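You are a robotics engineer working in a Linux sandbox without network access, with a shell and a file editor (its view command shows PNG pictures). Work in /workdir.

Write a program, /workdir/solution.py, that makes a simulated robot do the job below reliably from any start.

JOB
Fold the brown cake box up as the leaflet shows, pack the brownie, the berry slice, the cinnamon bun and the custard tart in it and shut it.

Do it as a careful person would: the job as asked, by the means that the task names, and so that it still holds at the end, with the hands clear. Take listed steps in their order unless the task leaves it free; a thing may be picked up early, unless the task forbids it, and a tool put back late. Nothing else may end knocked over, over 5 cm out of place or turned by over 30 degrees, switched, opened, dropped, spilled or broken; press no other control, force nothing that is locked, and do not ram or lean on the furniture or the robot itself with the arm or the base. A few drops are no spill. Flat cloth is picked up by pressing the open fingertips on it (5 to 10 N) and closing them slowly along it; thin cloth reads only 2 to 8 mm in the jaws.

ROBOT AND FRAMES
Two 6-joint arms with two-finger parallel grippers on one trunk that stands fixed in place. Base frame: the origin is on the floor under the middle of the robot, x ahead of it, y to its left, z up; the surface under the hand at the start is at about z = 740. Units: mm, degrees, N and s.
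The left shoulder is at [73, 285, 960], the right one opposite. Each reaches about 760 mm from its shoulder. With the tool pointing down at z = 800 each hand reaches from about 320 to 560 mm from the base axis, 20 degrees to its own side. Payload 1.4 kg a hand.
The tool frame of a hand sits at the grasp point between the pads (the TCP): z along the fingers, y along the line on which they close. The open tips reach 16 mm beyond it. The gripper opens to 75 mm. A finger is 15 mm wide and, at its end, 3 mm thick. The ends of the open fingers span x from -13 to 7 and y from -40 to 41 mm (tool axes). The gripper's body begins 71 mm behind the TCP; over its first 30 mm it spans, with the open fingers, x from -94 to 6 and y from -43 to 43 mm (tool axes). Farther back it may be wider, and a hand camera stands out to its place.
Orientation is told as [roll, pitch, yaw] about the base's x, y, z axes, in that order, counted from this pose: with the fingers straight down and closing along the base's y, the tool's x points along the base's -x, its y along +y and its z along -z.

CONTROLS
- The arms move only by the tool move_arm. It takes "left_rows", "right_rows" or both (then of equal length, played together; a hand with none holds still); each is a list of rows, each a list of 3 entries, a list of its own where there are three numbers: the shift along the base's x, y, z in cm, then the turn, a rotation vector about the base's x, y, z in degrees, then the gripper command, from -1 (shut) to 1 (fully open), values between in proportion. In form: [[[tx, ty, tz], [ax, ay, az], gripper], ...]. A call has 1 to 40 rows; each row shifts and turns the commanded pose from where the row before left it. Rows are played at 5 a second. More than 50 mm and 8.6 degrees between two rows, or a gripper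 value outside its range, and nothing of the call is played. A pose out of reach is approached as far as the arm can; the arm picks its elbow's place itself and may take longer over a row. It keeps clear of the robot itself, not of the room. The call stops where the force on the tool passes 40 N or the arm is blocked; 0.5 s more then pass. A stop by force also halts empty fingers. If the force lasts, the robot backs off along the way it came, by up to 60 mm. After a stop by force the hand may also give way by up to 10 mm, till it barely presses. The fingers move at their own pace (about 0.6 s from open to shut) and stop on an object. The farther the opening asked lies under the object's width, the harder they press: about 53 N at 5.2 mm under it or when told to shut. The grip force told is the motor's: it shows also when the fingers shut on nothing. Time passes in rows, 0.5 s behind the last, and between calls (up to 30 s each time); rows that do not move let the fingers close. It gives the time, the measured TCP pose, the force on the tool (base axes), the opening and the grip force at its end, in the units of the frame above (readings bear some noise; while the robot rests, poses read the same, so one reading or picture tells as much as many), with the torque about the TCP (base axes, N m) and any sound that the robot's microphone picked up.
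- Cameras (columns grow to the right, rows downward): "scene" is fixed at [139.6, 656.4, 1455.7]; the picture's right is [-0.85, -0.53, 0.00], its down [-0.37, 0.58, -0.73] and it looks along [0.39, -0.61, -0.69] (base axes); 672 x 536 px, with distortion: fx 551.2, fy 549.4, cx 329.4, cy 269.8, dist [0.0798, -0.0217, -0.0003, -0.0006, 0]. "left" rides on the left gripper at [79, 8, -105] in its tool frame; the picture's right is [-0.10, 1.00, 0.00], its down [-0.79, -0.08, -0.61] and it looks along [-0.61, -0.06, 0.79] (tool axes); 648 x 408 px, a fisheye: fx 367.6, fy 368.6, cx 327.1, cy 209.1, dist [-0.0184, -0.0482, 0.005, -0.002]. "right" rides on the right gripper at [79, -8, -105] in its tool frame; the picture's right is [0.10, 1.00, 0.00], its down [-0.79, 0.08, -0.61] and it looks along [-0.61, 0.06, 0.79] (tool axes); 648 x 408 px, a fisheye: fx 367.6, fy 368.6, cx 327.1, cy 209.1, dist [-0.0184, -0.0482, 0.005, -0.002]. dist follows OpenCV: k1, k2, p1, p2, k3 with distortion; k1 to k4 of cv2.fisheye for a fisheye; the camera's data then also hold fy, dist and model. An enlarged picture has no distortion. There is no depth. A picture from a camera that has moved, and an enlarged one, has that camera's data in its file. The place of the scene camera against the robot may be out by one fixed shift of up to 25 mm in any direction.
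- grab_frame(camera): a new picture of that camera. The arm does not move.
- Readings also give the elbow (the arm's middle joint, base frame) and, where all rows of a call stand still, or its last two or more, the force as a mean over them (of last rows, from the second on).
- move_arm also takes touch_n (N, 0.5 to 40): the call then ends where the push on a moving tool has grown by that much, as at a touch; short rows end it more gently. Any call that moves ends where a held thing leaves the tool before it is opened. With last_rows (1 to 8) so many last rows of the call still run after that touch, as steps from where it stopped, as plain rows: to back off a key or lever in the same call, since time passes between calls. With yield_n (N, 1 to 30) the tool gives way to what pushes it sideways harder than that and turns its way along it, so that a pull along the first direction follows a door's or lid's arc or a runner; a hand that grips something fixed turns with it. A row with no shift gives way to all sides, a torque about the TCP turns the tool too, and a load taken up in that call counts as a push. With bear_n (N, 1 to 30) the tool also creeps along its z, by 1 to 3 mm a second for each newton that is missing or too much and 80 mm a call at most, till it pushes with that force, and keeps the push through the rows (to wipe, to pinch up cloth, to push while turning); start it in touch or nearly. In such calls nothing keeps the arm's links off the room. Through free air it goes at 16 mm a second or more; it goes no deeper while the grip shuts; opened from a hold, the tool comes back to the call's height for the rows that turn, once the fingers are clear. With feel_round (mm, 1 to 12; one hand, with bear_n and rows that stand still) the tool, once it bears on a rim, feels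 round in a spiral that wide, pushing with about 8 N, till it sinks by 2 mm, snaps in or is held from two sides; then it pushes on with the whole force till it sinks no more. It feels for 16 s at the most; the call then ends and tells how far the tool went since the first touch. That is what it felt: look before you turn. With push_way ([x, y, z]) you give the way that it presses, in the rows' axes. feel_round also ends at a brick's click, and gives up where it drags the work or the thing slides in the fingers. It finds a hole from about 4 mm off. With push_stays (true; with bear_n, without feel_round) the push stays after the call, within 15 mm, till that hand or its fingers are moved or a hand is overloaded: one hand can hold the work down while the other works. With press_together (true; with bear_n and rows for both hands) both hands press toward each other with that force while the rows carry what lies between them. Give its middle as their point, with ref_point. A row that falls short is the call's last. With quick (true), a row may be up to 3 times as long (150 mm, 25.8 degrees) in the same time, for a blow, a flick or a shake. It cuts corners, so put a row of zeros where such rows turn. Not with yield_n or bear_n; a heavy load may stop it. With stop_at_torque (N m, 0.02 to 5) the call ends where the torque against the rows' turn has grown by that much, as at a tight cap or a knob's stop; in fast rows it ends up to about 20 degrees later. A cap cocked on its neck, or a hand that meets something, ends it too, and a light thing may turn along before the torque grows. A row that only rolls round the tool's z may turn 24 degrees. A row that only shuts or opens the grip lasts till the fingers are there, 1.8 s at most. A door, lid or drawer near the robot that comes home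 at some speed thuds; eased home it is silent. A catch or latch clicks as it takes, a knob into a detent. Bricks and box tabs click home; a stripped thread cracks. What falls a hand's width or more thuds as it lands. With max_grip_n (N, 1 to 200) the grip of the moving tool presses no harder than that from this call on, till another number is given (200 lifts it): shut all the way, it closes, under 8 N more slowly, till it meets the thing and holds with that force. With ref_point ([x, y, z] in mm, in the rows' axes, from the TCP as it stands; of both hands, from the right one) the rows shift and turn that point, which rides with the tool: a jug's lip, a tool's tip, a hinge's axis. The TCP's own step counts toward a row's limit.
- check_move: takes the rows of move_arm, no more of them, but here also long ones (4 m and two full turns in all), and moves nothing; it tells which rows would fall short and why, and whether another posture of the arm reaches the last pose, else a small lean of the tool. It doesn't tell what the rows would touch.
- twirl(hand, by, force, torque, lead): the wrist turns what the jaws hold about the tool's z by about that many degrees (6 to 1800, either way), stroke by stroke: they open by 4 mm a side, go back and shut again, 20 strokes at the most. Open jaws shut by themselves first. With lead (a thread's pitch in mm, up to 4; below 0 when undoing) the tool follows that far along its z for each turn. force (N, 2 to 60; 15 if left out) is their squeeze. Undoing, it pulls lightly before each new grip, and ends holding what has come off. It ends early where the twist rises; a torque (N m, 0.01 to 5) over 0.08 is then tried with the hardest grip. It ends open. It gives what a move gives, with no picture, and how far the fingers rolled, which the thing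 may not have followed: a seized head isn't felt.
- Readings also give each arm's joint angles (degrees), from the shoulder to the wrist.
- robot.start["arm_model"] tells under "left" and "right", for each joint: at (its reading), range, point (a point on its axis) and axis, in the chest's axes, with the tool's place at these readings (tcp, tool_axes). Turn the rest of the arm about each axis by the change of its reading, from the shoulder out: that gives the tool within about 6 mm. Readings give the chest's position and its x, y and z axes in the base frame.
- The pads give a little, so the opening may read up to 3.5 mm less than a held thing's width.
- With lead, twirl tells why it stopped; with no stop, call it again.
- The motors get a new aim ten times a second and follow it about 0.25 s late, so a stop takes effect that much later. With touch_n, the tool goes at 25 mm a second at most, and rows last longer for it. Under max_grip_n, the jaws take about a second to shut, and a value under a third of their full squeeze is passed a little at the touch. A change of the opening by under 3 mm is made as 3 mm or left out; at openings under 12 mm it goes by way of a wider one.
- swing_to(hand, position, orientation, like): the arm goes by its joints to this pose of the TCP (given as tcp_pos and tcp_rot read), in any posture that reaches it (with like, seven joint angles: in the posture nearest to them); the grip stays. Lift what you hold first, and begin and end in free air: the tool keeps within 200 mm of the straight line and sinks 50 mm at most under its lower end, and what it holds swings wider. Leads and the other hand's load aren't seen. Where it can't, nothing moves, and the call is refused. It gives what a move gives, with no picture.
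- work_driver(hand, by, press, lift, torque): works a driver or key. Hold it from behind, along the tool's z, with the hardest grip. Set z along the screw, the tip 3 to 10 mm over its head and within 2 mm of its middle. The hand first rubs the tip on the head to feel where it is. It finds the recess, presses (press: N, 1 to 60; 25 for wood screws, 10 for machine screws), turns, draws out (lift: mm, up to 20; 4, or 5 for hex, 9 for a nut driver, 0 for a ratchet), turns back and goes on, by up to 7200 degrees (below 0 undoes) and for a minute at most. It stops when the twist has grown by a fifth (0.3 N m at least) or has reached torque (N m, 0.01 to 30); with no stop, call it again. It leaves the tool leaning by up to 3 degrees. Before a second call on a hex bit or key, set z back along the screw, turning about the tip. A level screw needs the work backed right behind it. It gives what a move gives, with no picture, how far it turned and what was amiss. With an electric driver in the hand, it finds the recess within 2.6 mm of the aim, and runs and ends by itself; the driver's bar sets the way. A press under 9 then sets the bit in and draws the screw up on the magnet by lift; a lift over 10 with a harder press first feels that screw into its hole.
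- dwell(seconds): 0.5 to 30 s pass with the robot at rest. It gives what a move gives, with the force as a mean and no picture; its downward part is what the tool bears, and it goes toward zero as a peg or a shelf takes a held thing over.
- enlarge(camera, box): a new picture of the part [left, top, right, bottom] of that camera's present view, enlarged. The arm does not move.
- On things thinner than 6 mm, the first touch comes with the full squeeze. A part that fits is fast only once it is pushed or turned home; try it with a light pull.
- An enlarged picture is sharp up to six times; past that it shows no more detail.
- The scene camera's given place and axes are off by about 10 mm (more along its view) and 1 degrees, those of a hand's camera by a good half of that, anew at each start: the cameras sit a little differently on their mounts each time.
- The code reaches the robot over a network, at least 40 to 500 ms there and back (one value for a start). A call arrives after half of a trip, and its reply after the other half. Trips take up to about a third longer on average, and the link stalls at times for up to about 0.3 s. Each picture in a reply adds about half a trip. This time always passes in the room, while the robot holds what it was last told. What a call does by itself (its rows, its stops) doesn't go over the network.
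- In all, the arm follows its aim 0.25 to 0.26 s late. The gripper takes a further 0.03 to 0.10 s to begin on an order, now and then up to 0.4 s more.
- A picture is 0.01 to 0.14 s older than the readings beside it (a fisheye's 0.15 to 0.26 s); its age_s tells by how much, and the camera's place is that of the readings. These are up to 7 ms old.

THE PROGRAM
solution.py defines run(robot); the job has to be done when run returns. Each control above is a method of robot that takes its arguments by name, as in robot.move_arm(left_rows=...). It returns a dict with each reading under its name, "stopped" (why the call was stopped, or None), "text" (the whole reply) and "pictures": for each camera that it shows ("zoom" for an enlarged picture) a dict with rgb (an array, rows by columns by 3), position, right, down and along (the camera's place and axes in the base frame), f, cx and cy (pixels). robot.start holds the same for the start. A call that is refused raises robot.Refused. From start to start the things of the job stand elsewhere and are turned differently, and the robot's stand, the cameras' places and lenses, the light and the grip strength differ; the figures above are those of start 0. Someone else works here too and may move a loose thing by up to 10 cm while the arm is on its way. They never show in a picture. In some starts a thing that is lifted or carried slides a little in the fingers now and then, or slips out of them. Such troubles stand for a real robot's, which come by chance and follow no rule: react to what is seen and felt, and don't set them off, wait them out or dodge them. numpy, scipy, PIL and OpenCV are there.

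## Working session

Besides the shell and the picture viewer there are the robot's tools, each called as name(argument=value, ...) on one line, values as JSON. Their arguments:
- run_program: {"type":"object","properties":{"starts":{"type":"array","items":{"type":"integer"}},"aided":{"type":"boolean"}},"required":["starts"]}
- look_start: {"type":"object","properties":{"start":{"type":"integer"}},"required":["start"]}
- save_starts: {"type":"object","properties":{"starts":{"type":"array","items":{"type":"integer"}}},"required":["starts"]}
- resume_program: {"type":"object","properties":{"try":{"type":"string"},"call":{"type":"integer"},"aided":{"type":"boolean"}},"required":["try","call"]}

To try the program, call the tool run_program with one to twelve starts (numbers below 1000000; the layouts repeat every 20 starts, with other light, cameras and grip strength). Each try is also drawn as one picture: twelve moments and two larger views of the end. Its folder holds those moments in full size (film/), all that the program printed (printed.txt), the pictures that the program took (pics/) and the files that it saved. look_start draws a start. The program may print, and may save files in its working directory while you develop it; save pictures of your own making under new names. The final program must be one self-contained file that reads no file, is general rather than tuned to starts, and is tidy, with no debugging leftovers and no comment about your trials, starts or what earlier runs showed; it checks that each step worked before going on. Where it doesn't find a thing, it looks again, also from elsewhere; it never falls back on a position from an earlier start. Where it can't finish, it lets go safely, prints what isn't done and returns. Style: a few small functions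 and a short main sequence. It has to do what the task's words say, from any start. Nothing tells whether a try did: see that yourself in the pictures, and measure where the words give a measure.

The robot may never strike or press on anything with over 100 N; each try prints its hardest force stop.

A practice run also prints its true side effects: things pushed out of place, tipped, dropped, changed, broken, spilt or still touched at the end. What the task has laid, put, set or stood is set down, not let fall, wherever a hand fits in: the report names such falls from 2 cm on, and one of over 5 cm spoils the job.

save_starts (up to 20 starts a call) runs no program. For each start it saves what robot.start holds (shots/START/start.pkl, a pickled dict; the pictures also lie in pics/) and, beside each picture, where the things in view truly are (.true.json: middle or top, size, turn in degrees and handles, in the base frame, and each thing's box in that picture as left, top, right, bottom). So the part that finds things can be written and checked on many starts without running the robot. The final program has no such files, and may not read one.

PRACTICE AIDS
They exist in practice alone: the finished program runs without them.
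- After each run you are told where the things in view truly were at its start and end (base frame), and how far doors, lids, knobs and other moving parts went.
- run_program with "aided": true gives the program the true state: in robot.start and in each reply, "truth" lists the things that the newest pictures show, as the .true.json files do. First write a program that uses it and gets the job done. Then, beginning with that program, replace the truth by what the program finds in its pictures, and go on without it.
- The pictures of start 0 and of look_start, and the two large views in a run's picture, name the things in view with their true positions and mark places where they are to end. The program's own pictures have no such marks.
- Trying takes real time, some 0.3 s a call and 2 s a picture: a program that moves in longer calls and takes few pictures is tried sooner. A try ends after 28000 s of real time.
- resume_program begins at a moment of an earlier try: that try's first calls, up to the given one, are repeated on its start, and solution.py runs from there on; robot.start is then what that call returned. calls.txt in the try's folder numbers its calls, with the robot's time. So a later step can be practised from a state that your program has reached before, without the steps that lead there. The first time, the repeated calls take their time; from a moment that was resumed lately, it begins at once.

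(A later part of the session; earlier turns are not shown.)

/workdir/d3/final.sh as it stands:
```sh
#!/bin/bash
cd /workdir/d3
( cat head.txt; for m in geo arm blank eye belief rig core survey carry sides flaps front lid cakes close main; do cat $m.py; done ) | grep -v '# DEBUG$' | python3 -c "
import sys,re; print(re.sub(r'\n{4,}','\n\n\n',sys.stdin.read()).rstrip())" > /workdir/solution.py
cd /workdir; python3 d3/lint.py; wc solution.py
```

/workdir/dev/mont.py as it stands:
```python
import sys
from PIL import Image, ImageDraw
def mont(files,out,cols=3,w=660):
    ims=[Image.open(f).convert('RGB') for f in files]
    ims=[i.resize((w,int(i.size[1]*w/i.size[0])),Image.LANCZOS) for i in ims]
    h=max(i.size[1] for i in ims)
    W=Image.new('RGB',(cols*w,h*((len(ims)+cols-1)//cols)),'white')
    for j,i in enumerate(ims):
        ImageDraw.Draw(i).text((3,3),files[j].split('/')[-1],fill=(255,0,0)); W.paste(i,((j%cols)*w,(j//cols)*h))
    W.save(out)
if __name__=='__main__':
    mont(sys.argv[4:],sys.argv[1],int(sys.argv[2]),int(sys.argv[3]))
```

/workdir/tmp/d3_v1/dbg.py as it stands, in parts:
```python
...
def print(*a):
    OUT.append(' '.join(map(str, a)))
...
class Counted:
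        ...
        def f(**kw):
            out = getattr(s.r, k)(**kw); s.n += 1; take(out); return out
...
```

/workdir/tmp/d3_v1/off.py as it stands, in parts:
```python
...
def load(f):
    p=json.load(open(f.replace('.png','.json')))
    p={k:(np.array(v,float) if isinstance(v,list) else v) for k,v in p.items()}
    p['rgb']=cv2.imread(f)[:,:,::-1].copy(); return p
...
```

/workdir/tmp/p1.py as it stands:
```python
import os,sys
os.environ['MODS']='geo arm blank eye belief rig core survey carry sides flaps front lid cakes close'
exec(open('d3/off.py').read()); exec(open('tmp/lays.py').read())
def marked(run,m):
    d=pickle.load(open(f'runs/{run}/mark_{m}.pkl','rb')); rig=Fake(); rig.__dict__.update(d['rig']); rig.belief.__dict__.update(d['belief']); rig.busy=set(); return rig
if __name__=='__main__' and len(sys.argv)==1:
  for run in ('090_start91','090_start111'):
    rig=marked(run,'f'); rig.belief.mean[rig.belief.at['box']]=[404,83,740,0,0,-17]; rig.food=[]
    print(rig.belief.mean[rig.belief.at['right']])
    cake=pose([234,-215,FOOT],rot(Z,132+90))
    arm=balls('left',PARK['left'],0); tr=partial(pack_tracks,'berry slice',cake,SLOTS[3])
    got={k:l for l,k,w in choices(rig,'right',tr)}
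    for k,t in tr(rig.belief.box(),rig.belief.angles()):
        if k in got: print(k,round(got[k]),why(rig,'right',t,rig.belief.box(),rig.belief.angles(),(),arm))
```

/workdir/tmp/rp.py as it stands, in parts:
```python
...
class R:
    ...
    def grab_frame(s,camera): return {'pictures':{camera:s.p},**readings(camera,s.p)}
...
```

```bash
cd /workdir && cp tmp/final_v2.py solution.py; for r in runs/097_*; do echo "== $r"; grep -av "room" $r/trace.txt | tr '\n' '~' | sed 's/~    */ → /g; s/([^)]*) //g' | tr '~' ';' | cut -c1-900; echo; done; python3 tmp/sv.py '097*'; ls runs/097_start318/v*.jpg | head -20 | xargs -n1 basename | tr '\n' ' '; ls runs/097_start117/v*.jpg | head -24 | xargs -n1 basename | tr '\n' ' '
```

```text
== runs/097_start111
== mark a call 0 0s T[282 141 741 -10.0 ];edge 140.0 slate [ 296.5 -220.    45. ] 1 B[285 138 739.4 -9.7 ] → ;  bite -0: 26 38 14 → side+=15/14 ;  bite 13: 40 53 58 → side+=28/28 ;  bite 27: 54 69 75 → side+=37/37 ;  bite 37: 67 82 93 104 110 118 → side+=63/63 ;  bite 63: 90 104 113 118 122 127 → side+=72/72  → ;  rolled 147 w4.6 [  1.   3. -22.] → side+=84/84 ear+-=-14/-13 ear++=-13/-13 ;  rolled 149 w3.4 [  5.   1. -23.] → side+=88/87  → ;  bite 0: 5 5 5 → side-=5/5 ;  bite 5: 30 41 48 → side-=22/21 ;  bite 22: 46 60 65 → side-=32/31 ;  bite 33: 59 72 82 92 97 103 110 → side-=59/59 ;  bite 60: 86 100 110 117 124 128 132 → side-=75/74 ;== mark b call 229 500s T[379 198 742 -1.0 ear+-=-15 side+=87 side-=74 ear++=-16];

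== runs/097_start113
== mark a call 0 0s T[431 239 741 26.0 ];edge 281.0 slate [ 568.7 -136.3   87.1] 1 B[434 239 740.2 26.3 ];  bite 0: 26 36 40 → side+=16/16 ;  bite 16: 42 55 61 → side+=29/28 ;  bite 29: 49 60 64 69 69 69 69 → side+=38/37 ;  bite 38: 67 81 92 104 110 116 → side+=61/61 ;  bite 61: 88 103 114 122 124 130 → side+=72/72 ;  rolled 147 w4.6 [ -1.  -1. -24.] → side+=84/84 ear+-=-12/-13 ear++=-13/-13 ;  rolled 149 w3.5 [  2.   1. -24.] → ;  bite -0: 0 0 0 → ;  bite 0: 0 0 0 → ;  bite 1: 0 0 0 → ;  bite 0: 26 38 14 → side-=15/14 ;  bite 15: 39 50 54 → side-=23/24 ;  bite 24: 50 62 70 → side-=33/33 ;  bite 34: 62 76 86 100 106 112 → side-=57/58 ;  bite 58: 84 98 110 117 122 125 130 → side-=71/72 ;  bite 71: 96 110 120 124 130 134 → side-=75/76 ;== mark b call 258 444s T[424 233 742 24.0 side-=76 side+=86 ear+-=-14 ear++=-14];

== runs/097_start117
== mark a call 0 0s T[431 277 741 -25.0 ];edge 233.0 slate [462.3 -96.2  81.3] 1 B[435 278 740.8 -24.2 ];  bite -0: 4 4 4 → side+=4/4 ;  bite 4: 30 42 45 → side+=21/20 ;  bite 20: 45 57 58 → side+=32/29  → ;  bite 30: 52 63 66 70 70 70 70 → side+=40/38 ;  bite 39: 70 83 95 106 112 → side+=60/59 ;  bite 60: 87 101 113 118 122 125 129 → side+=73/72 ;  rolled 148 w4.6 [ -2.   2. -24.] → side+=86/85 ear+-=-15/-15 ear++=-15/-15 ;  rolled 149 w3.3 [  1.  -0. -24.] →  → ;  bite 0: 0 0 0 → ;  bite 0: 0 0 0 → ;  bite 0: 26 7 7 → side-=8/7 ;  bite 8: 28 14 14 → side-=15/14 ;  bite 15: 39 51 54 → side-=25/25 ;  bite 26: 50 63 66 → side-=31/32 ;  bite 33: 63 77 88 96 100 107 110 → side-=59/59 ;  bite 60: 86 99 111 117 123 127 129 → side-=72/72 ;== mark b call 297 588s T[387 239 742 1.0 side-=72 ear+-=-16 side+=86 ear++=-16];

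== runs/097_start318
== mark a call 0 0s T[376 256 741 8.0 ];edge 185.0 slate [ 540.  -177.8   26. ] 1 B[380 256 740.4 8.1 ];  bite -0: 28 10 10 → side+=10/10 ;  bite 9: 35 47 49 → side+=23/22 ;  bite 21: 48 61 68 → side+=32/33 ;  bite 32: 62 75 83 93 97 104 → side+=56/55 ;  bite 56: 84 98 109 120 123 127 → side+=69/70  → ;  rolled 148 w4.5 [  0.   0. -25.] → side+=84/84 ear+-=-13/-13 ear++=-13/-14 ;  rolled 149 w3.5 [  3.  -2. -23.] → side+=88/87 ear+-=-17/-16 ;  bite 0: 0 0 0 → ;  bite 0: 4 4 4 → side-=4/4 ;  bite 4: 29 42 46 → side-=21/20 ;  bite 21: 45 58 64 → side-=30/30 ;  bite 31: 62 75 80 83 93 102 → side-=55/54 ;  bite 55: 80 94 105 116 121 126 128 → side-=72/72 ;== mark b call 226 457s T[402 166 742 9.0 side-=72 ear+-=-16 side+=86 ear++=-16];

097_start111 [12, 16] a136-:96±2/0
097_start113 [16, 18]
097_start117 [16, 19]
097_start318 [13, 13]
v000_left.jpg v003_left.jpg v005_left.jpg v007_left.jpg v010_right.jpg v011_right.jpg v013_right.jpg v016_left.jpg v029_left.jpg v031_left.jpg v042_left.jpg v044_left.jpg v056_left.jpg v058_left.jpg v073_left.jpg v075_left.jpg v089_left.jpg v091_left.jpg v107_left.jpg v109_left.jpg v000_left.jpg v003_left.jpg v005_left.jpg v007_left.jpg v010_right.jpg v011_right.jpg v013_right.jpg v016_left.jpg v031_left.jpg v033_left.jpg v047_left.jpg v049_left.jpg v060_left.jpg v062_left.jpg v076_left.jpg v078_left.jpg v093_left.jpg v095_left.jpg v109_left.jpg v111_left.jpg v128_left.jpg v130_left.jpg v139_left.jpg v141_left.jpg 
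```

```bash
cd /workdir && d3/final.sh && cp solution.py tmp/final_v3.py && diff tmp/final_v2.py solution.py
```

```text
unused globals: ['panel_shape']
Belief unused members: set()
Trouble unused members: set()
Rig unused members: set()
Stance unused members: set()
long lines: 3 max 170
 1881 12669 93738 solution.py
1065c1065
< def view_tracks(middle, bearing, box, angles):
---
> def view_tracks(x, y, bearing, box, angles):
1067c1067
<     at = apply(box, [0, middle, 0])
---
>     at = apply(box, [x, y, 0])
1088c1088,1089
<     for view in ((130, 0), (130, 50), (100, -50)) if on_lid else ((0, -90), (0, 0), (0, 70)):
---
>     aside = {(('side', 1),): 60, (('side', -1),): -35}.get(tuple(belief.unsure()), 0)  # brings a side wall's end out from behind the fingers
>     for view in ((0, 130, 0), (0, 130, 50), (0, 100, -50)) if on_lid else ((aside, 0, -90), (0, 0, 0), (0, 0, 70)):
```

run_program(starts=[320,321,322,323,324,325,326,327,328,329])

```text
start 320: the program ran to its end; ended at 1412 s after 609 calls; force stops 0; side effects: none; picture: runs/098_start320/film.png
truly, at the start (base frame, mm): brown cake box middle [326.0, 50.0, 741.0], turned -36.0 degrees; brownie middle [448.0, -179.0, 759.0], turned -60.0 degrees; brown cake box inside top [327.0, 51.0, 743.0], turned -36.0 degrees; berry slice middle [490.0, -258.0, 759.0], turned -66.0 degrees; cinnamon bun middle [365.0, -223.0, 761.0], turned -43.0 degrees; custard tart middle [407.0, -300.0, 759.0], turned -63.0 degrees; brown cake box front wall middle [258.0, -46.0, 741.0], turned to -0.0 degrees (shut 90.0, open 0.0); brown cake box wall top middle [241.0, -69.0, 741.0], turned to -0.0 degrees (shut 90.0, open 0.0); brown cake box inner wall middle [224.0, -92.0, 741.0],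 turned to 0.0 degrees (shut 90.0, open 0.0); serving slate middle [428.0, -240.0, 744.0], turned -63.0 degrees; brown cake box left front ear middle [167.0, 20.0, 741.0], turned to -0.0 degrees (shut 90.0, open 0.0); brown cake box right front ear middle [349.0, -111.0, 741.0], turned to -0.0 degrees (shut 90.0, open 0.0); brown cake box left side middle [235.0, 115.0, 741.0], turned to 0.0 degrees (shut 90.0, open 0.0); brown cake box right side middle [417.0, -16.0, 741.0], turned to 0.0 degrees (shut 90.0, open 0.0); brown cake box back wall middle [395.0, 145.0, 741.0], turned to -0.0 degrees (shut 90.0, open 0.0); brown cake box left back ear middle [304.0, 210.0, 741.0], turned to 0.0 degrees (shut 90.0, open 0.0)
truly, at the end (base frame, mm): serving slate middle [428.0, -240.0, 744.0], turned -63.0 degrees; brown cake box left back ear middle [357.0, 208.0, 767.0], turned to 89.5 degrees (shut 90.0, open 0.0)
truly, parts that move: brown cake box front wall turns from 90 (shut) to 0 (open) degrees: -0 at the start, -0.1 to 90.6 on the way, 89.4 at the end; brown cake box wall top turns from 90 (shut) to 0 (open) degrees: -0 at the start, -0 to 98.2 on the way, 86.5 at the end; brown cake box inner wall turns from 90 (shut) to 0 (open) degrees: 0 at the start, 0 to 110 on the way, 92.7 at the end; brown cake box left front ear turns from 90 (shut) to 0 (open) degrees: -0 at the start, -0 to 164.3 on the way, 89.6 at the end; brown cake box right front ear turns from 90 (shut) to 0 (open) degrees: -0 at the start, -24.1 to 162.6 on the way, 89.6 at the end; brown cake box left side turns from 90 (shut) to 0 (open) degrees: 0 at the start, 0 to 134.1 on the way, 89.7 at the end; brown cake box right side turns from 90 (shut) to 0 (open) degrees: 0 at the start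, 0 to 148.8 on the way, 89.6 at the end; brown cake box back wall turns from 90 (shut) to 0 (open) degrees: -0 at the start, -2 to 90.5 on the way, 87.7 at the end
The box is folded, packed and shut.

start 321: the program ran to its end; ended at 1271 s after 577 calls; force stops 0; side effects: none; picture: runs/098_start321/film.png
truly, at the start (base frame, mm): brown cake box middle [342.0, 42.0, 741.0], turned 4.0 degrees; brownie middle [450.0, -200.0, 759.0], turned 31.0 degrees; brown cake box inside top [342.0, 44.0, 743.0], turned 4.0 degrees; berry slice middle [529.0, -158.0, 759.0], turned 25.0 degrees; cinnamon bun middle [495.0, -283.0, 761.0], turned 48.0 degrees; custard tart middle [572.0, -240.0, 759.0], turned 28.0 degrees; brown cake box left side middle [230.0, 34.0, 741.0], turned to -0.0 degrees (shut 90.0, open 0.0); brown cake box left front ear middle [239.0, -83.0, 741.0], turned to -0.0 degrees (shut 90.0, open 0.0); brown cake box front wall middle [351.0, -75.0, 741.0], turned to -0.0 degrees (shut 90.0, open 0.0); brown cake box left back ear middle [222.0, 151.0, 741.0], turned to 0.0 degrees (shut 90.0, open 0.0); brown cake box back wall middle [334.0, 159.0, 741.0], turned to -0.0 degrees (shut 90.0, open 0.0); brown cake box wall top middle [353.0, -104.0, 741.0], turned to -0.0 degrees (shut 90.0, open 0.0); brown cake box inner wall middle [355.0, -132.0, 741.0], turned to 0.0 degrees (shut 90.0, open 0.0); brown cake box right side middle [454.0, 50.0, 741.0], turned to 0.0 degrees (shut 90.0, open 0.0); brown cake box right front ear middle [463.0, -67.0, 741.0], turned to -0.0 degrees (shut 90.0, open 0.0); brown cake box right back ear middle [445.0, 167.0, 741.0], turned to 0.0 degrees (shut 90.0, open 0.0)
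truly, at the end (base frame, mm): brown cake box left back ear middle [364.0, 193.0, 767.0], turned to 89.5 degrees (shut 90.0, open 0.0)
truly, parts that move: brown cake box left side turns from 90 (shut) to 0 (open) degrees: -0 at the start, -0 to 130.5 on the way, 89.7 at the end; brown cake box left front ear turns from 90 (shut) to 0 (open) degrees: -0 at the start, -0 to 166.2 on the way, 89.6 at the end; brown cake box front wall turns from 90 (shut) to 0 (open) degrees: -0 at the start, -0 to 90.7 on the way, 89.5 at the end; brown cake box left back ear turns from 90 (shut) to 0 (open) degrees: 0 at the start, 0 to 166.2 on the way, 89.5 at the end; brown cake box back wall turns from 90 (shut) to 0 (open) degrees: -0 at the start, -2.2 to 90.5 on the way, 87.7 at the end; brown cake box wall top turns from 90 (shut) to 0 (open) degrees: -0 at the start, -0 to 98 on the way, 85.6 at the end; brown cake box inner wall turns from 90 (shut) to 0 (open) degrees: 0 at the start, 0 to 108.6 on the way, 93.5 at the end; brown cake box right side turns from 90 (shut) to 0 (open) degrees: 0 at the start, 0 to 149.1 on the way, 89.6 at the end
The box is folded, packed and shut.

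start 322: the program ran to its end; ended at 1221 s after 601 calls; force stops 0; side effects: none; picture: runs/098_start322/film.png
truly, at the start (base frame, mm): brown cake box middle [469.0, 113.0, 741.0], turned 15.0 degrees; brownie middle [667.0, -244.0, 759.0], turned 168.0 degrees; brown cake box inside top [469.0, 115.0, 743.0], turned 15.0 degrees; berry slice middle [581.0, -223.0, 759.0], turned 162.0 degrees; cinnamon bun middle [690.0, -153.0, 761.0], turned -175.0 degrees; custard tart middle [604.0, -133.0, 759.0], turned 165.0 degrees; brown cake box left side middle [361.0, 84.0, 741.0], turned to 0.0 degrees (shut 90.0, open 0.0); brown cake box left back ear middle [331.0, 196.0, 741.0], turned to 0.0 degrees (shut 90.0, open 0.0); brown cake box left front ear middle [392.0, -30.0, 741.0], turned to -0.0 degrees (shut 90.0, open 0.0); brown cake box back wall middle [439.0, 226.0, 741.0], turned to -0.0 degrees (shut 90.0, open 0.0); brown cake box front wall middle [500.0, 0.0, 741.0], turned to -0.0 degrees (shut 90.0, open 0.0); brown cake box inner wall middle [515.0, -55.0, 741.0], turned to 0.0 degrees (shut 90.0, open 0.0); brown cake box wall top middle [508.0, -28.0, 741.0], turned to -0.0 degrees (shut 90.0, open 0.0); brown cake box left lid wing middle [310.0, 311.0, 741.0], turned to 0.0 degrees (shut 90.0, open 0.0); brown cake box right side middle [578.0, 143.0, 741.0], turned to 0.0 degrees (shut 90.0, open 0.0); brown cake box lid middle [409.0, 334.0, 741.0], turned to 0.0 degrees (shut 90.0, open 0.0)
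truly, at the end (base frame, mm): brown cake box left back ear middle [373.0, 195.0, 767.0], turned to 89.6 degrees (shut 90.0, open 0.0)
truly, parts that move: brown cake box left side turns from 90 (shut) to 0 (open) degrees: 0 at the start, 0 to 134.1 on the way, 89.6 at the end; brown cake box left back ear turns from 90 (shut) to 0 (open) degrees: 0 at the start, 0 to 166.1 on the way, 89.6 at the end; brown cake box left front ear turns from 90 (shut) to 0 (open) degrees: -0 at the start, -0 to 163.4 on the way, 89.6 at the end; brown cake box back wall turns from 90 (shut) to 0 (open) degrees: -0 at the start, -2.1 to 90.5 on the way, 87.7 at the end; brown cake box front wall turns from 90 (shut) to 0 (open) degrees: -0 at the start, -0 to 90.8 on the way, 89.5 at the end; brown cake box inner wall turns from 90 (shut) to 0 (open) degrees: 0 at the start, 0 to 108.8 on the way, 95.4 at the end; brown cake box wall top turns from 90 (shut) to 0 (open) degrees: -0 at the start, -0 to 98 on the way, 83.7 at the end; brown cake box left lid wing turns from 90 (shut) to 0 (open) degrees: 0 at the start, 0 to 172 on the way, 95.4 at the end
Another try to pack a cake: the cake is not in the hand.
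The box is folded, packed and shut.

start 323: the program ran to its end; ended at 1317 s after 631 calls; force stops 0; side effects: none; picture: runs/098_start323/film.png
truly, at the start (base frame, mm): brown cake box middle [284.0, -35.0, 741.0], turned -13.0 degrees; brownie middle [447.0, -247.0, 759.0], turned -48.0 degrees; brown cake box inside top [284.0, -33.0, 743.0], turned -13.0 degrees; berry slice middle [503.0, -316.0, 759.0], turned -54.0 degrees; cinnamon bun middle [374.0, -307.0, 761.0], turned -31.0 degrees; custard tart middle [431.0, -374.0, 759.0], turned -51.0 degrees; brown cake box left side middle [174.0, -11.0, 741.0], turned to 0.0 degrees (shut 90.0, open 0.0); brown cake box front wall middle [258.0, -150.0, 741.0], turned to -0.0 degrees (shut 90.0, open 0.0); brown cake box right side middle [393.0, -60.0, 741.0], turned to 0.0 degrees (shut 90.0, open 0.0); brown cake box back wall middle [309.0, 79.0, 741.0], turned to -0.0 degrees (shut 90.0, open 0.0); brown cake box wall top middle [252.0, -178.0, 741.0], turned to -0.0 degrees (shut 90.0, open 0.0); brown cake box left front ear middle [149.0, -125.0, 741.0], turned to -0.0 degrees (shut 90.0, open 0.0); brown cake box left back ear middle [200.0, 103.0, 741.0], turned to 0.0 degrees (shut 90.0, open 0.0); brown cake box right front ear middle [367.0, -174.0, 741.0], turned to -0.0 degrees (shut 90.0, open 0.0); brown cake box inner wall middle [245.0, -205.0, 741.0], turned to 0.0 degrees (shut 90.0, open 0.0); brown cake box right back ear middle [418.0, 54.0, 741.0], turned to 0.0 degrees (shut 90.0, open 0.0)
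truly, at the end (base frame, mm): brown cake box middle [386.0, 94.0, 741.0], turned -26.0 degrees; serving slate middle [439.0, -311.0, 744.0], turned -51.0 degrees; brown cake box left back ear middle [373.0, 199.0, 767.0], turned to 89.5 degrees (shut 90.0, open 0.0)
truly, parts that move: brown cake box left side turns from 90 (shut) to 0 (open) degrees: 0 at the start, 0 to 132.4 on the way, 89.6 at the end; brown cake box front wall turns from 90 (shut) to 0 (open) degrees: -0 at the start, -0 to 90.7 on the way, 89.5 at the end; brown cake box right side turns from 90 (shut) to 0 (open) degrees: 0 at the start, 0 to 149.3 on the way, 89.6 at the end; brown cake box back wall turns from 90 (shut) to 0 (open) degrees: -0 at the start, -1.9 to 90.5 on the way, 87.7 at the end; brown cake box wall top turns from 90 (shut) to 0 (open) degrees: -0 at the start, -0 to 98 on the way, 83.3 at the end; brown cake box left front ear turns from 90 (shut) to 0 (open) degrees: -0 at the start, -0 to 162.6 on the way, 89.6 at the end; brown cake box left back ear turns from 90 (shut) to 0 (open) degrees: 0 at the start, 0 to 165.4 on the way, 89.5 at the end; brown cake box right front ear turns from 90 (shut) to 0 (open) degrees: -0 at the start, -25 to 163.6 on the way, 89.6 at the end
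The box is folded, packed and shut.

start 324: the program ran to its end; ended at 1372 s after 622 calls; force stops 0; side effects: none; picture: runs/098_start324/film.png
truly, at the start (base frame, mm): brown cake box middle [300.0, 149.0, 741.0], turned 22.0 degrees; brownie middle [419.0, -92.0, 759.0], turned -3.0 degrees; brown cake box inside top [299.0, 151.0, 743.0], turned 22.0 degrees; berry slice middle [508.0, -101.0, 759.0], turned -9.0 degrees; cinnamon bun middle [410.0, -186.0, 761.0], turned 14.0 degrees; custard tart middle [498.0, -193.0, 759.0], turned -6.0 degrees; brown cake box front wall middle [344.0, 40.0, 741.0], turned to -0.0 degrees (shut 90.0, open 0.0); serving slate middle [459.0, -143.0, 744.0], turned -6.0 degrees; brown cake box wall top middle [354.0, 13.0, 741.0], turned to -0.0 degrees (shut 90.0, open 0.0); brown cake box left side middle [196.0, 107.0, 741.0], turned to 0.0 degrees (shut 90.0, open 0.0); brown cake box left front ear middle [240.0, -2.0, 741.0], turned to -0.0 degrees (shut 90.0, open 0.0); brown cake box right side middle [404.0, 191.0, 741.0], turned to 0.0 degrees (shut 90.0, open 0.0); brown cake box inner wall middle [365.0, -13.0, 741.0], turned to -0.0 degrees (shut 90.0, open 0.0); brown cake box right front ear middle [448.0, 81.0, 741.0], turned to -0.0 degrees (shut 90.0, open 0.0); brown cake box back wall middle [257.0, 258.0, 741.0], turned to -0.0 degrees (shut 90.0, open 0.0); brown cake box left back ear middle [153.0, 216.0, 741.0], turned to 0.0 degrees (shut 90.0, open 0.0)
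truly, at the end (base frame, mm): brown cake box left back ear middle [312.0, 215.0, 767.0], turned to 89.5 degrees (shut 90.0, open 0.0); brown cake box back wall middle [370.0, 225.0, 767.0], turned to 87.7 degrees (shut 90.0, open 0.0)
truly, parts that move: brown cake box front wall turns from 90 (shut) to 0 (open) degrees: -0 at the start, -0 to 90.6 on the way, 89.4 at the end; brown cake box wall top turns from 90 (shut) to 0 (open) degrees: -0 at the start, -0 to 98.2 on the way, 87.1 at the end; brown cake box left side turns from 90 (shut) to 0 (open) degrees: 0 at the start, 0 to 130.7 on the way, 89.6 at the end; brown cake box left front ear turns from 90 (shut) to 0 (open) degrees: -0 at the start, -0 to 163.8 on the way, 89.6 at the end; brown cake box right side turns from 90 (shut) to 0 (open) degrees: 0 at the start, 0 to 148.5 on the way, 89.6 at the end; brown cake box inner wall turns from 90 (shut) to 0 (open) degrees: -0 at the start, -0 to 108.7 on the way, 92.1 at the end; brown cake box right front ear turns from 90 (shut) to 0 (open) degrees: -0 at the start, -23.2 to 161.4 on the way, 89.6 at the end; brown cake box back wall turns from 90 (shut) to 0 (open) degrees: -0 at the start, -1 to 90.5 on the way, 87.7 at the end
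The box is folded, packed and shut.

start 325: the program ran to its end; ended at 1307 s after 565 calls; force stops 1, the hardest at 40 N; side effects: none; picture: runs/098_start325/film.png
truly, at the start (base frame, mm): brown cake box middle [423.0, 240.0, 741.0], turned 2.0 degrees; brownie middle [516.0, -66.0, 759.0], turned -34.0 degrees; brown cake box inside top [423.0, 242.0, 743.0], turned 2.0 degrees; berry slice middle [587.0, -119.0, 759.0], turned -40.0 degrees; cinnamon bun middle [459.0, -141.0, 761.0], turned -17.0 degrees; custard tart middle [530.0, -193.0, 759.0], turned -37.0 degrees; brown cake box left side middle [311.0, 237.0, 741.0], turned to 0.0 degrees (shut 90.0, open 0.0); brown cake box front wall middle [427.0, 123.0, 741.0], turned to -0.0 degrees (shut 90.0, open 0.0); brown cake box left front ear middle [315.0, 120.0, 741.0], turned to -0.0 degrees (shut 90.0, open 0.0); brown cake box wall top middle [427.0, 94.0, 741.0], turned to -0.0 degrees (shut 90.0, open 0.0); brown cake box back wall middle [420.0, 358.0, 741.0], turned to -0.0 degrees (shut 90.0, open 0.0); brown cake box left back ear middle [308.0, 354.0, 741.0], turned to 0.0 degrees (shut 90.0, open 0.0); brown cake box inner wall middle [428.0, 66.0, 741.0], turned to 0.0 degrees (shut 90.0, open 0.0); brown cake box right side middle [535.0, 243.0, 741.0], turned to 0.0 degrees (shut 90.0, open 0.0); brown cake box right front ear middle [538.0, 126.0, 741.0], turned to -0.0 degrees (shut 90.0, open 0.0); brown cake box right back ear middle [532.0, 360.0, 741.0], turned to 0.0 degrees (shut 90.0, open 0.0)
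truly, at the end (base frame, mm): brown cake box left back ear middle [348.0, 191.0, 767.0], turned to 89.6 degrees (shut 90.0, open 0.0)
truly, parts that move: brown cake box left side turns from 90 (shut) to 0 (open) degrees: 0 at the start, 0 to 129.9 on the way, 89.6 at the end; brown cake box front wall turns from 90 (shut) to 0 (open) degrees: -0 at the start, -0 to 90.6 on the way, 89.5 at the end; brown cake box left front ear turns from 90 (shut) to 0 (open) degrees: -0 at the start, -0 to 165 on the way, 89.6 at the end; brown cake box wall top turns from 90 (shut) to 0 (open) degrees: -0 at the start, -0 to 98.2 on the way, 82.8 at the end; brown cake box back wall turns from 90 (shut) to 0 (open) degrees: -0 at the start, -1.3 to 90.5 on the way, 87.7 at the end; brown cake box left back ear turns from 90 (shut) to 0 (open) degrees: 0 at the start, 0 to 165.4 on the way, 89.6 at the end; brown cake box inner wall turns from 90 (shut) to 0 (open) degrees: 0 at the start, 0 to 109 on the way, 96.3 at the end; brown cake box right side turns from 90 (shut) to 0 (open) degrees: 0 at the start, 0 to 148.6 on the way, 89.6 at the end
Another try to raise the left side wall: the left hand ran into something.
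Another try to pack a cake: the cinnamon bun is not where it was.
The box is folded, packed and shut.

start 326: the program ran to its end; ended at 1386 s after 618 calls; force stops 0; side effects: none; picture: runs/098_start326/film.png
truly, at the start (base frame, mm): brown cake box middle [374.0, 293.0, 741.0], turned -22.0 degrees; brownie middle [354.0, -113.0, 759.0], turned 72.0 degrees; brown cake box inside top [375.0, 295.0, 743.0], turned -22.0 degrees; berry slice middle [384.0, -29.0, 759.0], turned 66.0 degrees; cinnamon bun middle [442.0, -145.0, 761.0], turned 89.0 degrees; custard tart middle [471.0, -62.0, 759.0], turned 69.0 degrees; brown cake box front wall middle [330.0, 185.0, 741.0], turned to -0.0 degrees (shut 90.0, open 0.0); brown cake box wall top middle [319.0, 158.0, 741.0], turned to -0.0 degrees (shut 90.0, open 0.0); brown cake box inner wall middle [309.0, 132.0, 741.0], turned to 0.0 degrees (shut 90.0, open 0.0); brown cake box left front ear middle [226.0, 227.0, 741.0], turned to -0.0 degrees (shut 90.0, open 0.0); brown cake box left side middle [270.0, 336.0, 741.0], turned to 0.0 degrees (shut 90.0, open 0.0); brown cake box right front ear middle [434.0, 142.0, 741.0], turned to -0.0 degrees (shut 90.0, open 0.0); brown cake box right side middle [478.0, 251.0, 741.0], turned to 0.0 degrees (shut 90.0, open 0.0); brown cake box back wall middle [418.0, 402.0, 741.0], turned to -0.0 degrees (shut 90.0, open 0.0); brown cake box left back ear middle [314.0, 444.0, 741.0], turned to 0.0 degrees (shut 90.0, open 0.0); brown cake box right back ear middle [522.0, 360.0, 741.0], turned to 0.0 degrees (shut 90.0, open 0.0)
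truly, at the end (base frame, mm): brown cake box left back ear middle [331.0, 236.0, 767.0], turned to 89.5 degrees (shut 90.0, open 0.0); brown cake box back wall middle [389.0, 245.0, 767.0], turned to 87.7 degrees (shut 90.0, open 0.0)
truly, parts that move: brown cake box front wall turns from 90 (shut) to 0 (open) degrees: -0 at the start, -0 to 90.7 on the way, 89.5 at the end; brown cake box wall top turns from 90 (shut) to 0 (open) degrees: -0 at the start, -0 to 97.2 on the way, 82.6 at the end; brown cake box inner wall turns from 90 (shut) to 0 (open) degrees: 0 at the start, 0 to 109.6 on the way, 96.5 at the end; brown cake box left front ear turns from 90 (shut) to 0 (open) degrees: -0 at the start, -0 to 164.5 on the way, 89.6 at the end; brown cake box left side turns from 90 (shut) to 0 (open) degrees: 0 at the start, 0 to 128.1 on the way, 89.7 at the end; brown cake box right front ear turns from 90 (shut) to 0 (open) degrees: -0 at the start, -23.4 to 161.8 on the way, 89.6 at the end; brown cake box right side turns from 90 (shut) to 0 (open) degrees: 0 at the start, 0 to 148.7 on the way, 89.6 at the end; brown cake box back wall turns from 90 (shut) to 0 (open) degrees: -0 at the start, -0.9 to 90.5 on the way, 87.7 at the end
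The box is folded, packed and shut.

start 327: the program ran to its end; ended at 1388 s after 566 calls; force stops 0; side effects: none; picture: runs/098_start327/film.png
truly, at the start (base frame, mm): brown cake box middle [458.0, 45.0, 741.0], turned -2.0 degrees; brownie middle [534.0, -316.0, 759.0], turned -176.0 degrees; brown cake box inside top [458.0, 47.0, 743.0], turned -2.0 degrees; berry slice middle [445.0, -317.0, 759.0], turned 178.0 degrees; cinnamon bun middle [533.0, -222.0, 761.0], turned -159.0 degrees; custard tart middle [445.0, -224.0, 759.0], turned -179.0 degrees; brown cake box left side middle [346.0, 49.0, 741.0], turned to 0.0 degrees (shut 90.0, open 0.0); brown cake box left front ear middle [343.0, -69.0, 741.0], turned to -0.0 degrees (shut 90.0, open 0.0); brown cake box left back ear middle [350.0, 165.0, 741.0], turned to 0.0 degrees (shut 90.0, open 0.0); brown cake box front wall middle [455.0, -72.0, 741.0], turned to -0.0 degrees (shut 90.0, open 0.0); brown cake box wall top middle [454.0, -101.0, 741.0], turned to -0.0 degrees (shut 90.0, open 0.0); brown cake box inner wall middle [453.0, -129.0, 741.0], turned to 0.0 degrees (shut 90.0, open 0.0); brown cake box back wall middle [462.0, 163.0, 741.0], turned to -0.0 degrees (shut 90.0, open 0.0); brown cake box left lid wing middle [363.0, 281.0, 741.0], turned to 0.0 degrees (shut 90.0, open 0.0); brown cake box right side middle [570.0, 42.0, 741.0], turned to 0.0 degrees (shut 90.0, open 0.0); brown cake box right front ear middle [567.0, -75.0, 741.0], turned to -0.0 degrees (shut 90.0, open 0.0)
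truly, at the end (base frame, mm): brown cake box left back ear middle [369.0, 193.0, 767.0], turned to 89.5 degrees (shut 90.0, open 0.0); serving slate middle [489.0, -270.0, 744.0], turned -179.0 degrees
truly, parts that move: brown cake box left side turns from 90 (shut) to 0 (open) degrees: 0 at the start, 0 to 128.4 on the way, 90.1 at the end; brown cake box left front ear turns from 90 (shut) to 0 (open) degrees: -0 at the start, -0 to 164.8 on the way, 89.6 at the end; brown cake box left back ear turns from 90 (shut) to 0 (open) degrees: 0 at the start, 0 to 163.7 on the way, 89.5 at the end; brown cake box front wall turns from 90 (shut) to 0 (open) degrees: -0 at the start, -0 to 90.6 on the way, 89.5 at the end; brown cake box wall top turns from 90 (shut) to 0 (open) degrees: -0 at the start, -0 to 98.2 on the way, 85.1 at the end; brown cake box inner wall turns from 90 (shut) to 0 (open) degrees: 0 at the start, 0 to 109 on the way, 94 at the end; brown cake box back wall turns from 90 (shut) to 0 (open) degrees: -0 at the start, -1.7 to 90.5 on the way, 87.7 at the end; brown cake box left lid wing turns from 90 (shut) to 0 (open) degrees: 0 at the start, 0 to 172 on the way, 96.4 at the end
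The box is folded, packed and shut.

start 328: the program ran to its end; ended at 1332 s after 581 calls; force stops 2, the hardest at 40 N; side effects: none; picture: runs/098_start328/film.png
truly, at the start (base frame, mm): brown cake box middle [421.0, 246.0, 741.0], turned -10.0 degrees; brownie middle [485.0, -137.0, 759.0], turned -7.0 degrees; brown cake box inside top [421.0, 247.0, 743.0], turned -10.0 degrees; berry slice middle [573.0, -152.0, 759.0], turned -13.0 degrees; cinnamon bun middle [469.0, -230.0, 761.0], turned 10.0 degrees; custard tart middle [556.0, -244.0, 759.0], turned -10.0 degrees; brown cake box left front ear middle [290.0, 150.0, 741.0], turned to -0.0 degrees (shut 90.0, open 0.0); brown cake box wall top middle [394.0, 102.0, 741.0], turned to -0.0 degrees (shut 90.0, open 0.0); brown cake box inner wall middle [389.0, 74.0, 741.0], turned to 0.0 degrees (shut 90.0, open 0.0); brown cake box front wall middle [400.0, 130.0, 741.0], turned to -0.0 degrees (shut 90.0, open 0.0); brown cake box left side middle [311.0, 266.0, 741.0], turned to 0.0 degrees (shut 90.0, open 0.0); brown cake box right front ear middle [510.0, 110.0, 741.0], turned to -0.0 degrees (shut 90.0, open 0.0); brown cake box right side middle [531.0, 225.0, 741.0], turned to 0.0 degrees (shut 90.0, open 0.0); brown cake box left back ear middle [332.0, 381.0, 741.0], turned to 0.0 degrees (shut 90.0, open 0.0); brown cake box back wall middle [442.0, 361.0, 741.0], turned to -0.0 degrees (shut 90.0, open 0.0); brown cake box right back ear middle [552.0, 340.0, 741.0], turned to 0.0 degrees (shut 90.0, open 0.0)
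truly, at the end (base frame, mm): brown cake box left back ear middle [352.0, 186.0, 767.0], turned to 89.5 degrees (shut 90.0, open 0.0)
truly, parts that move: brown cake box left front ear turns from 90 (shut) to 0 (open) degrees: -0 at the start, -0 to 162.6 on the way, 89.6 at the end; brown cake box wall top turns from 90 (shut) to 0 (open) degrees: -0 at the start, -0 to 97.9 on the way, 83 at the end; brown cake box inner wall turns from 90 (shut) to 0 (open) degrees: 0 at the start, 0 to 109.7 on the way, 96.2 at the end; brown cake box front wall turns from 90 (shut) to 0 (open) degrees: -0 at the start, -0 to 90.6 on the way, 89.5 at the end; brown cake box left side turns from 90 (shut) to 0 (open) degrees: 0 at the start, -0.2 to 132.9 on the way, 89.9 at the end; brown cake box right front ear turns from 90 (shut) to 0 (open) degrees: -0 at the start, -24.3 to 160.5 on the way, 89.6 at the end; brown cake box right side turns from 90 (shut) to 0 (open) degrees: 0 at the start, 0 to 149 on the way, 89.6 at the end; brown cake box left back ear turns from 90 (shut) to 0 (open) degrees: 0 at the start, 0 to 165.4 on the way, 89.5 at the end
Another try to raise the right side wall: the left hand ran into something.
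Another try to raise the right side wall: the left hand ran into something.
The box is folded, packed and shut.

start 329: the program ran to its end; ended at 1314 s after 644 calls; force stops 0; side effects: cinnamon bun broken; picture: runs/098_start329/film.png
truly, at the start (base frame, mm): brown cake box middle [364.0, 199.0, 741.0], turned 18.0 degrees; brownie middle [397.0, -235.0, 759.0], turned -59.0 degrees; brown cake box inside top [363.0, 201.0, 743.0], turned 18.0 degrees; berry slice middle [439.0, -313.0, 759.0], turned -65.0 degrees; cinnamon bun middle [314.0, -279.0, 761.0], turned -42.0 degrees; custard tart middle [356.0, -356.0, 759.0], turned -62.0 degrees; brown cake box left front ear middle [294.0, 53.0, 741.0], turned to -0.0 degrees (shut 90.0, open 0.0); serving slate middle [377.0, -296.0, 744.0], turned -62.0 degrees; brown cake box left side middle [257.0, 164.0, 741.0], turned to 0.0 degrees (shut 90.0, open 0.0); brown cake box front wall middle [400.0, 88.0, 741.0], turned to -0.0 degrees (shut 90.0, open 0.0); brown cake box wall top middle [409.0, 61.0, 741.0], turned to -0.0 degrees (shut 90.0, open 0.0); brown cake box inner wall middle [418.0, 34.0, 741.0], turned to 0.0 degrees (shut 90.0, open 0.0); brown cake box left back ear middle [221.0, 275.0, 741.0], turned to 0.0 degrees (shut 90.0, open 0.0); brown cake box right front ear middle [507.0, 123.0, 741.0], turned to -0.0 degrees (shut 90.0, open 0.0); brown cake box back wall middle [327.0, 311.0, 741.0], turned to -0.0 degrees (shut 90.0, open 0.0); brown cake box right side middle [470.0, 234.0, 741.0], turned to 0.0 degrees (shut 90.0, open 0.0)
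truly, at the end (base frame, mm): brown cake box middle [368.0, 77.0, 741.0], turned -27.0 degrees; brownie middle [322.0, 62.0, 754.0], turned -28.0 degrees; brown cake box inside top [369.0, 79.0, 743.0], turned -27.0 degrees; berry slice middle [415.0, 90.0, 754.0], turned 63.0 degrees; cinnamon bun middle [313.0, -279.0, 761.0], turned -43.0 degrees; custard tart middle [351.0, 121.0, 754.0], turned -73.0 degrees; brown cake box left lid wing middle [374.0, 266.0, 841.0], turned to 96.5 degrees (shut 90.0, open 0.0); brown cake box lid flap middle [468.0, 275.0, 920.0], turned to 59.5 degrees (shut 90.0, open 0.0); serving slate middle [377.0, -296.0, 744.0], turned -62.0 degrees; brown cake box lid middle [452.0, 243.0, 828.0], turned to 44.4 degrees (shut 90.0, open 0.0); brown cake box left back ear middle [356.0, 182.0, 767.0], turned to 89.3 degrees (shut 90.0, open 0.0)
truly, parts that move: brown cake box left front ear turns from 90 (shut) to 0 (open) degrees: -0 at the start, -0 to 163.5 on the way, 89.6 at the end; brown cake box left side turns from 90 (shut) to 0 (open) degrees: 0 at the start, 0 to 132.7 on the way, 90.2 at the end; brown cake box front wall turns from 90 (shut) to 0 (open) degrees: -0 at the start, -0 to 90.7 on the way, 89.5 at the end; brown cake box wall top turns from 90 (shut) to 0 (open) degrees: -0 at the start, -0 to 98.1 on the way, 84.9 at the end; brown cake box inner wall turns from 90 (shut) to 0 (open) degrees: 0 at the start, 0 to 106.5 on the way, 94.3 at the end; brown cake box left back ear turns from 90 (shut) to 0 (open) degrees: 0 at the start, 0 to 165.9 on the way, 89.3 at the end; brown cake box right front ear turns from 90 (shut) to 0 (open) degrees: -0 at the start, -24 to 160.8 on the way, 89.6 at the end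; brown cake box back wall turns from 90 (shut) to 0 (open) degrees: -0 at the start, -1 to 79.3 on the way, 14.1 at the end
Another try to pack a cake: the cake is not in the hand.
Another try to pack a cake: the cinnamon bun is not where it was.
Another try to pack a cake: the cinnamon bun is not where it was.
Another try to pack a cake: the cinnamon bun is not where it was.
Another try to pack a cake: the cinnamon bun is not where it was.
Another try to pack a cake: the cinnamon bun is not where it was.
Another try to pack a cake: the cinnamon bun is not where it was.
Another try to pack a cake: the cinnamon bun is not where it was.
Another try to pack a cake: the cinnamon bun is not where it was.
Another try to pack a cake: the cinnamon bun is not where it was.
Another try to pack a cake: the cinnamon bun is not where it was.
Stopped: could not pack the cakes. Not done: pack the cakes; shut the lid.
```

```bash
cd /workdir; for r in 329 322; do python3 - <<E
import glob,json
fs=sorted(glob.glob('runs/098_start$r/pics/*_right.json'))
print([(f.split('/')[-1][:3],int(json.load(open(f))['position'][2])) for f in fs][8:34])
E
done; tail -175 runs/098_start329/calls.txt | head -115 | awk '{printf "%s:%s%s ",$1,$2,($4=="grab_frame"?"G":"")}'
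```

```text
[('527', 1071), ('529', 1113), ('531', 1111), ('533', 1073), ('535', 1108), ('538', 862), ('554', 1059), ('556', 1076), ('558', 1110), ('560', 1113), ('562', 1074), ('564', 1109), ('567', 871), ('579', 1063), ('582', 1071), ('585', 868), ('606', 1062), ('608', 1071), ('611', 870), ('620', 1063), ('622', 1072), ('625', 870), ('628', 1063), ('630', 1073), ('633', 869), ('636', 1061)]
[('523', 1082), ('526', 868), ('544', 1057), ('546', 1089), ('549', 869), ('568', 1060), ('570', 1088), ('573', 835), ('586', 1062), ('588', 1084), ('591', 824), ('605', 1061), ('607', 1086), ('610', 823), ('628', 1062), ('630', 932), ('642', 969)]
470:969.1 471:972.5 472:972.7G 473:976.4 474:976.5G 475:978.9 476:979.0G 477:981.3 478:981.5G 479:985.8 480:986.0G 481:987.9 482:988.1G 483:994.3 484:996.4 485:996.5G 486:997.7 487:999.4 488:1004.5 489:1006.3 490:1011.8 491:1012.7 492:1014.7 493:1015.6 494:1016.5 495:1017.4 496:1018.6 497:1020.7 498:1022.6 499:1028.2 500:1028.4G 501:1032.1 502:1032.3G 503:1034.7 504:1034.8G 505:1037.1 506:1037.3G 507:1041.6 508:1041.8G 509:1043.7 510:1043.9G 511:1046.7 512:1048.6 513:1048.7G 514:1049.8 515:1051.5 516:1056.3 517:1058.2 518:1065.3 519:1066.2 520:1068.2 521:1069.5 522:1071.6 523:1073.4 524:1078.6 525:1078.8G 526:1082.5 527:1082.6G 528:1088.8 529:1090.8 530:1090.9G 531:1092.0 532:1092.9 533:1093.7 534:1095.4 535:1096.2 536:1097.2 537:1102.6 538:1104.5 539:1108.3 540:1109.2 541:1110.1 542:1112.2 543:1113.0 544:1114.0 545:1114.8 546:1115.7 547:1117.0 548:1119.0 549:1120.9 550:1126.6 551:1126.8G 552:1130.5 553:1130.7G 554:1133.8 555:1135.8 556:1136.0G 557:1137.1 558:1138.8 559:1145.0 560:1146.8 561:1152.5 562:1155.4 563:1158.4 564:1158.6G 565:1162.3 566:1162.5G 567:1165.4 568:1167.4 569:1167.6G 570:1170.4 571:1173.6 572:1173.8G 573:1177.5 574:1177.6G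 575:1180.5 576:1182.5 577:1182.7G 578:1185.5 579:1188.7 580:1188.8G 581:1192.5 582:1192.7G 583:1195.5 584:1197.6 
```

```bash
cd /workdir && P=runs/098_start329/pics; Q=runs/098_start322/pics; python3 dev/mont.py tmp/a.png 3 520 $P/608_right.png $P/611_right.png $P/622_right.png $P/625_right.png $Q/573_right.png $Q/588_right.png $P/567_right.png $P/579_right.png $P/554_right.png; grep -n "" runs/098_start322/calls.txt | sed -n 485,530p | cut -d: -f2 | awk '{printf "%s:%s%s ",$1,$2,($4=="grab_frame"?"G":"")}'
```

```text
485:971.1 486:973.1 487:974.8 488:980.3 489:980.4G 490:983.1 491:983.2G 492:987.2 493:989.0 494:989.0G 495:990.0 496:990.8 497:991.5 498:992.3 499:993.9 500:998.7 501:1000.4 502:1005.8 503:1006.6 504:1007.3 505:1009.3 506:1010.1 507:1010.9 508:1012.0 509:1014.0 510:1015.9 511:1020.6 512:1020.6G 513:1023.4 514:1023.5G 515:1027.8 516:1029.7 517:1029.7G 518:1030.7 519:1032.2 520:1033.0 521:1038.0 522:1039.7 523:1045.1 524:1045.9 525:1047.9 526:1049.0 527:1051.0 528:1052.8 529:1058.4 530:1058.4G 
```

View /workdir/tmp/a.png

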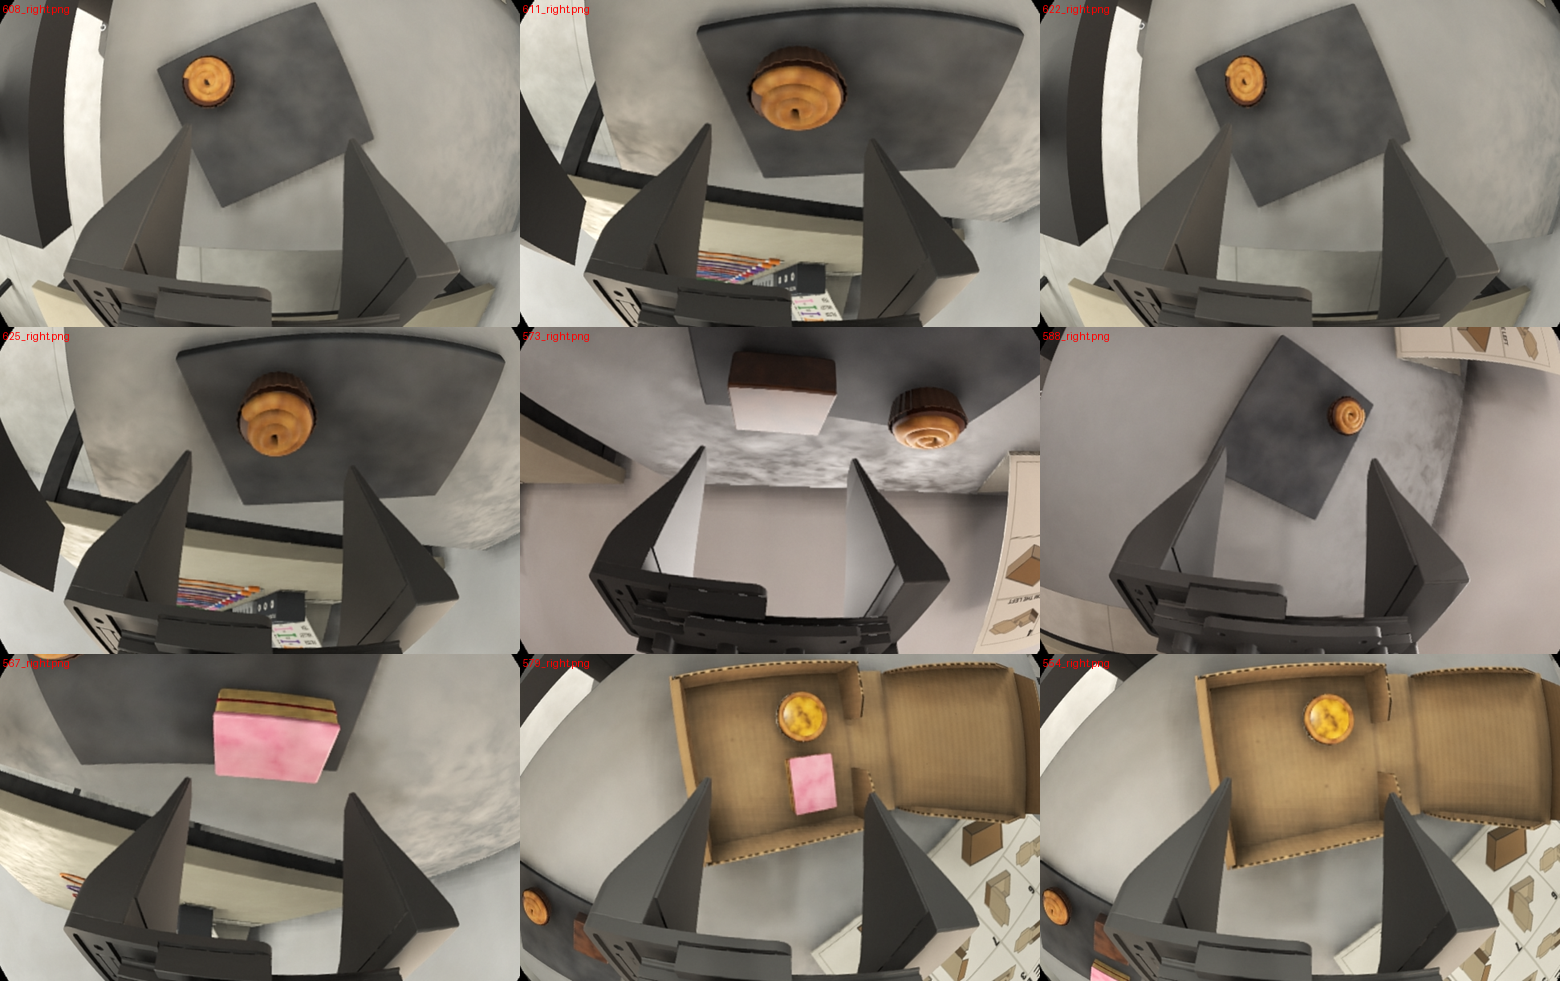

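```bash
cd /workdir && cat > solution.py <<'E'
def run(robot):
    def show(r, what):
        t = [x for x in r.get('truth') or [] if 'bun' in x['name']]
        print(what, r['clock'], r['right_tcp_pos'], r['right_tcp_rot'], 'w', r['right_width'], 'g', r['right_gripper_force'], 'F', r['right_ft_force'], [(x['centre'], x.get('size')) for x in t],
              [l for l in r['text'].split('\n') if not l.startswith(('left_', 'right_', 'chest', 'clock'))])
    show(robot.start, 'start')
    show(robot.grab_frame(camera='right'), 'pic')
E
```

```text
(no output)
```

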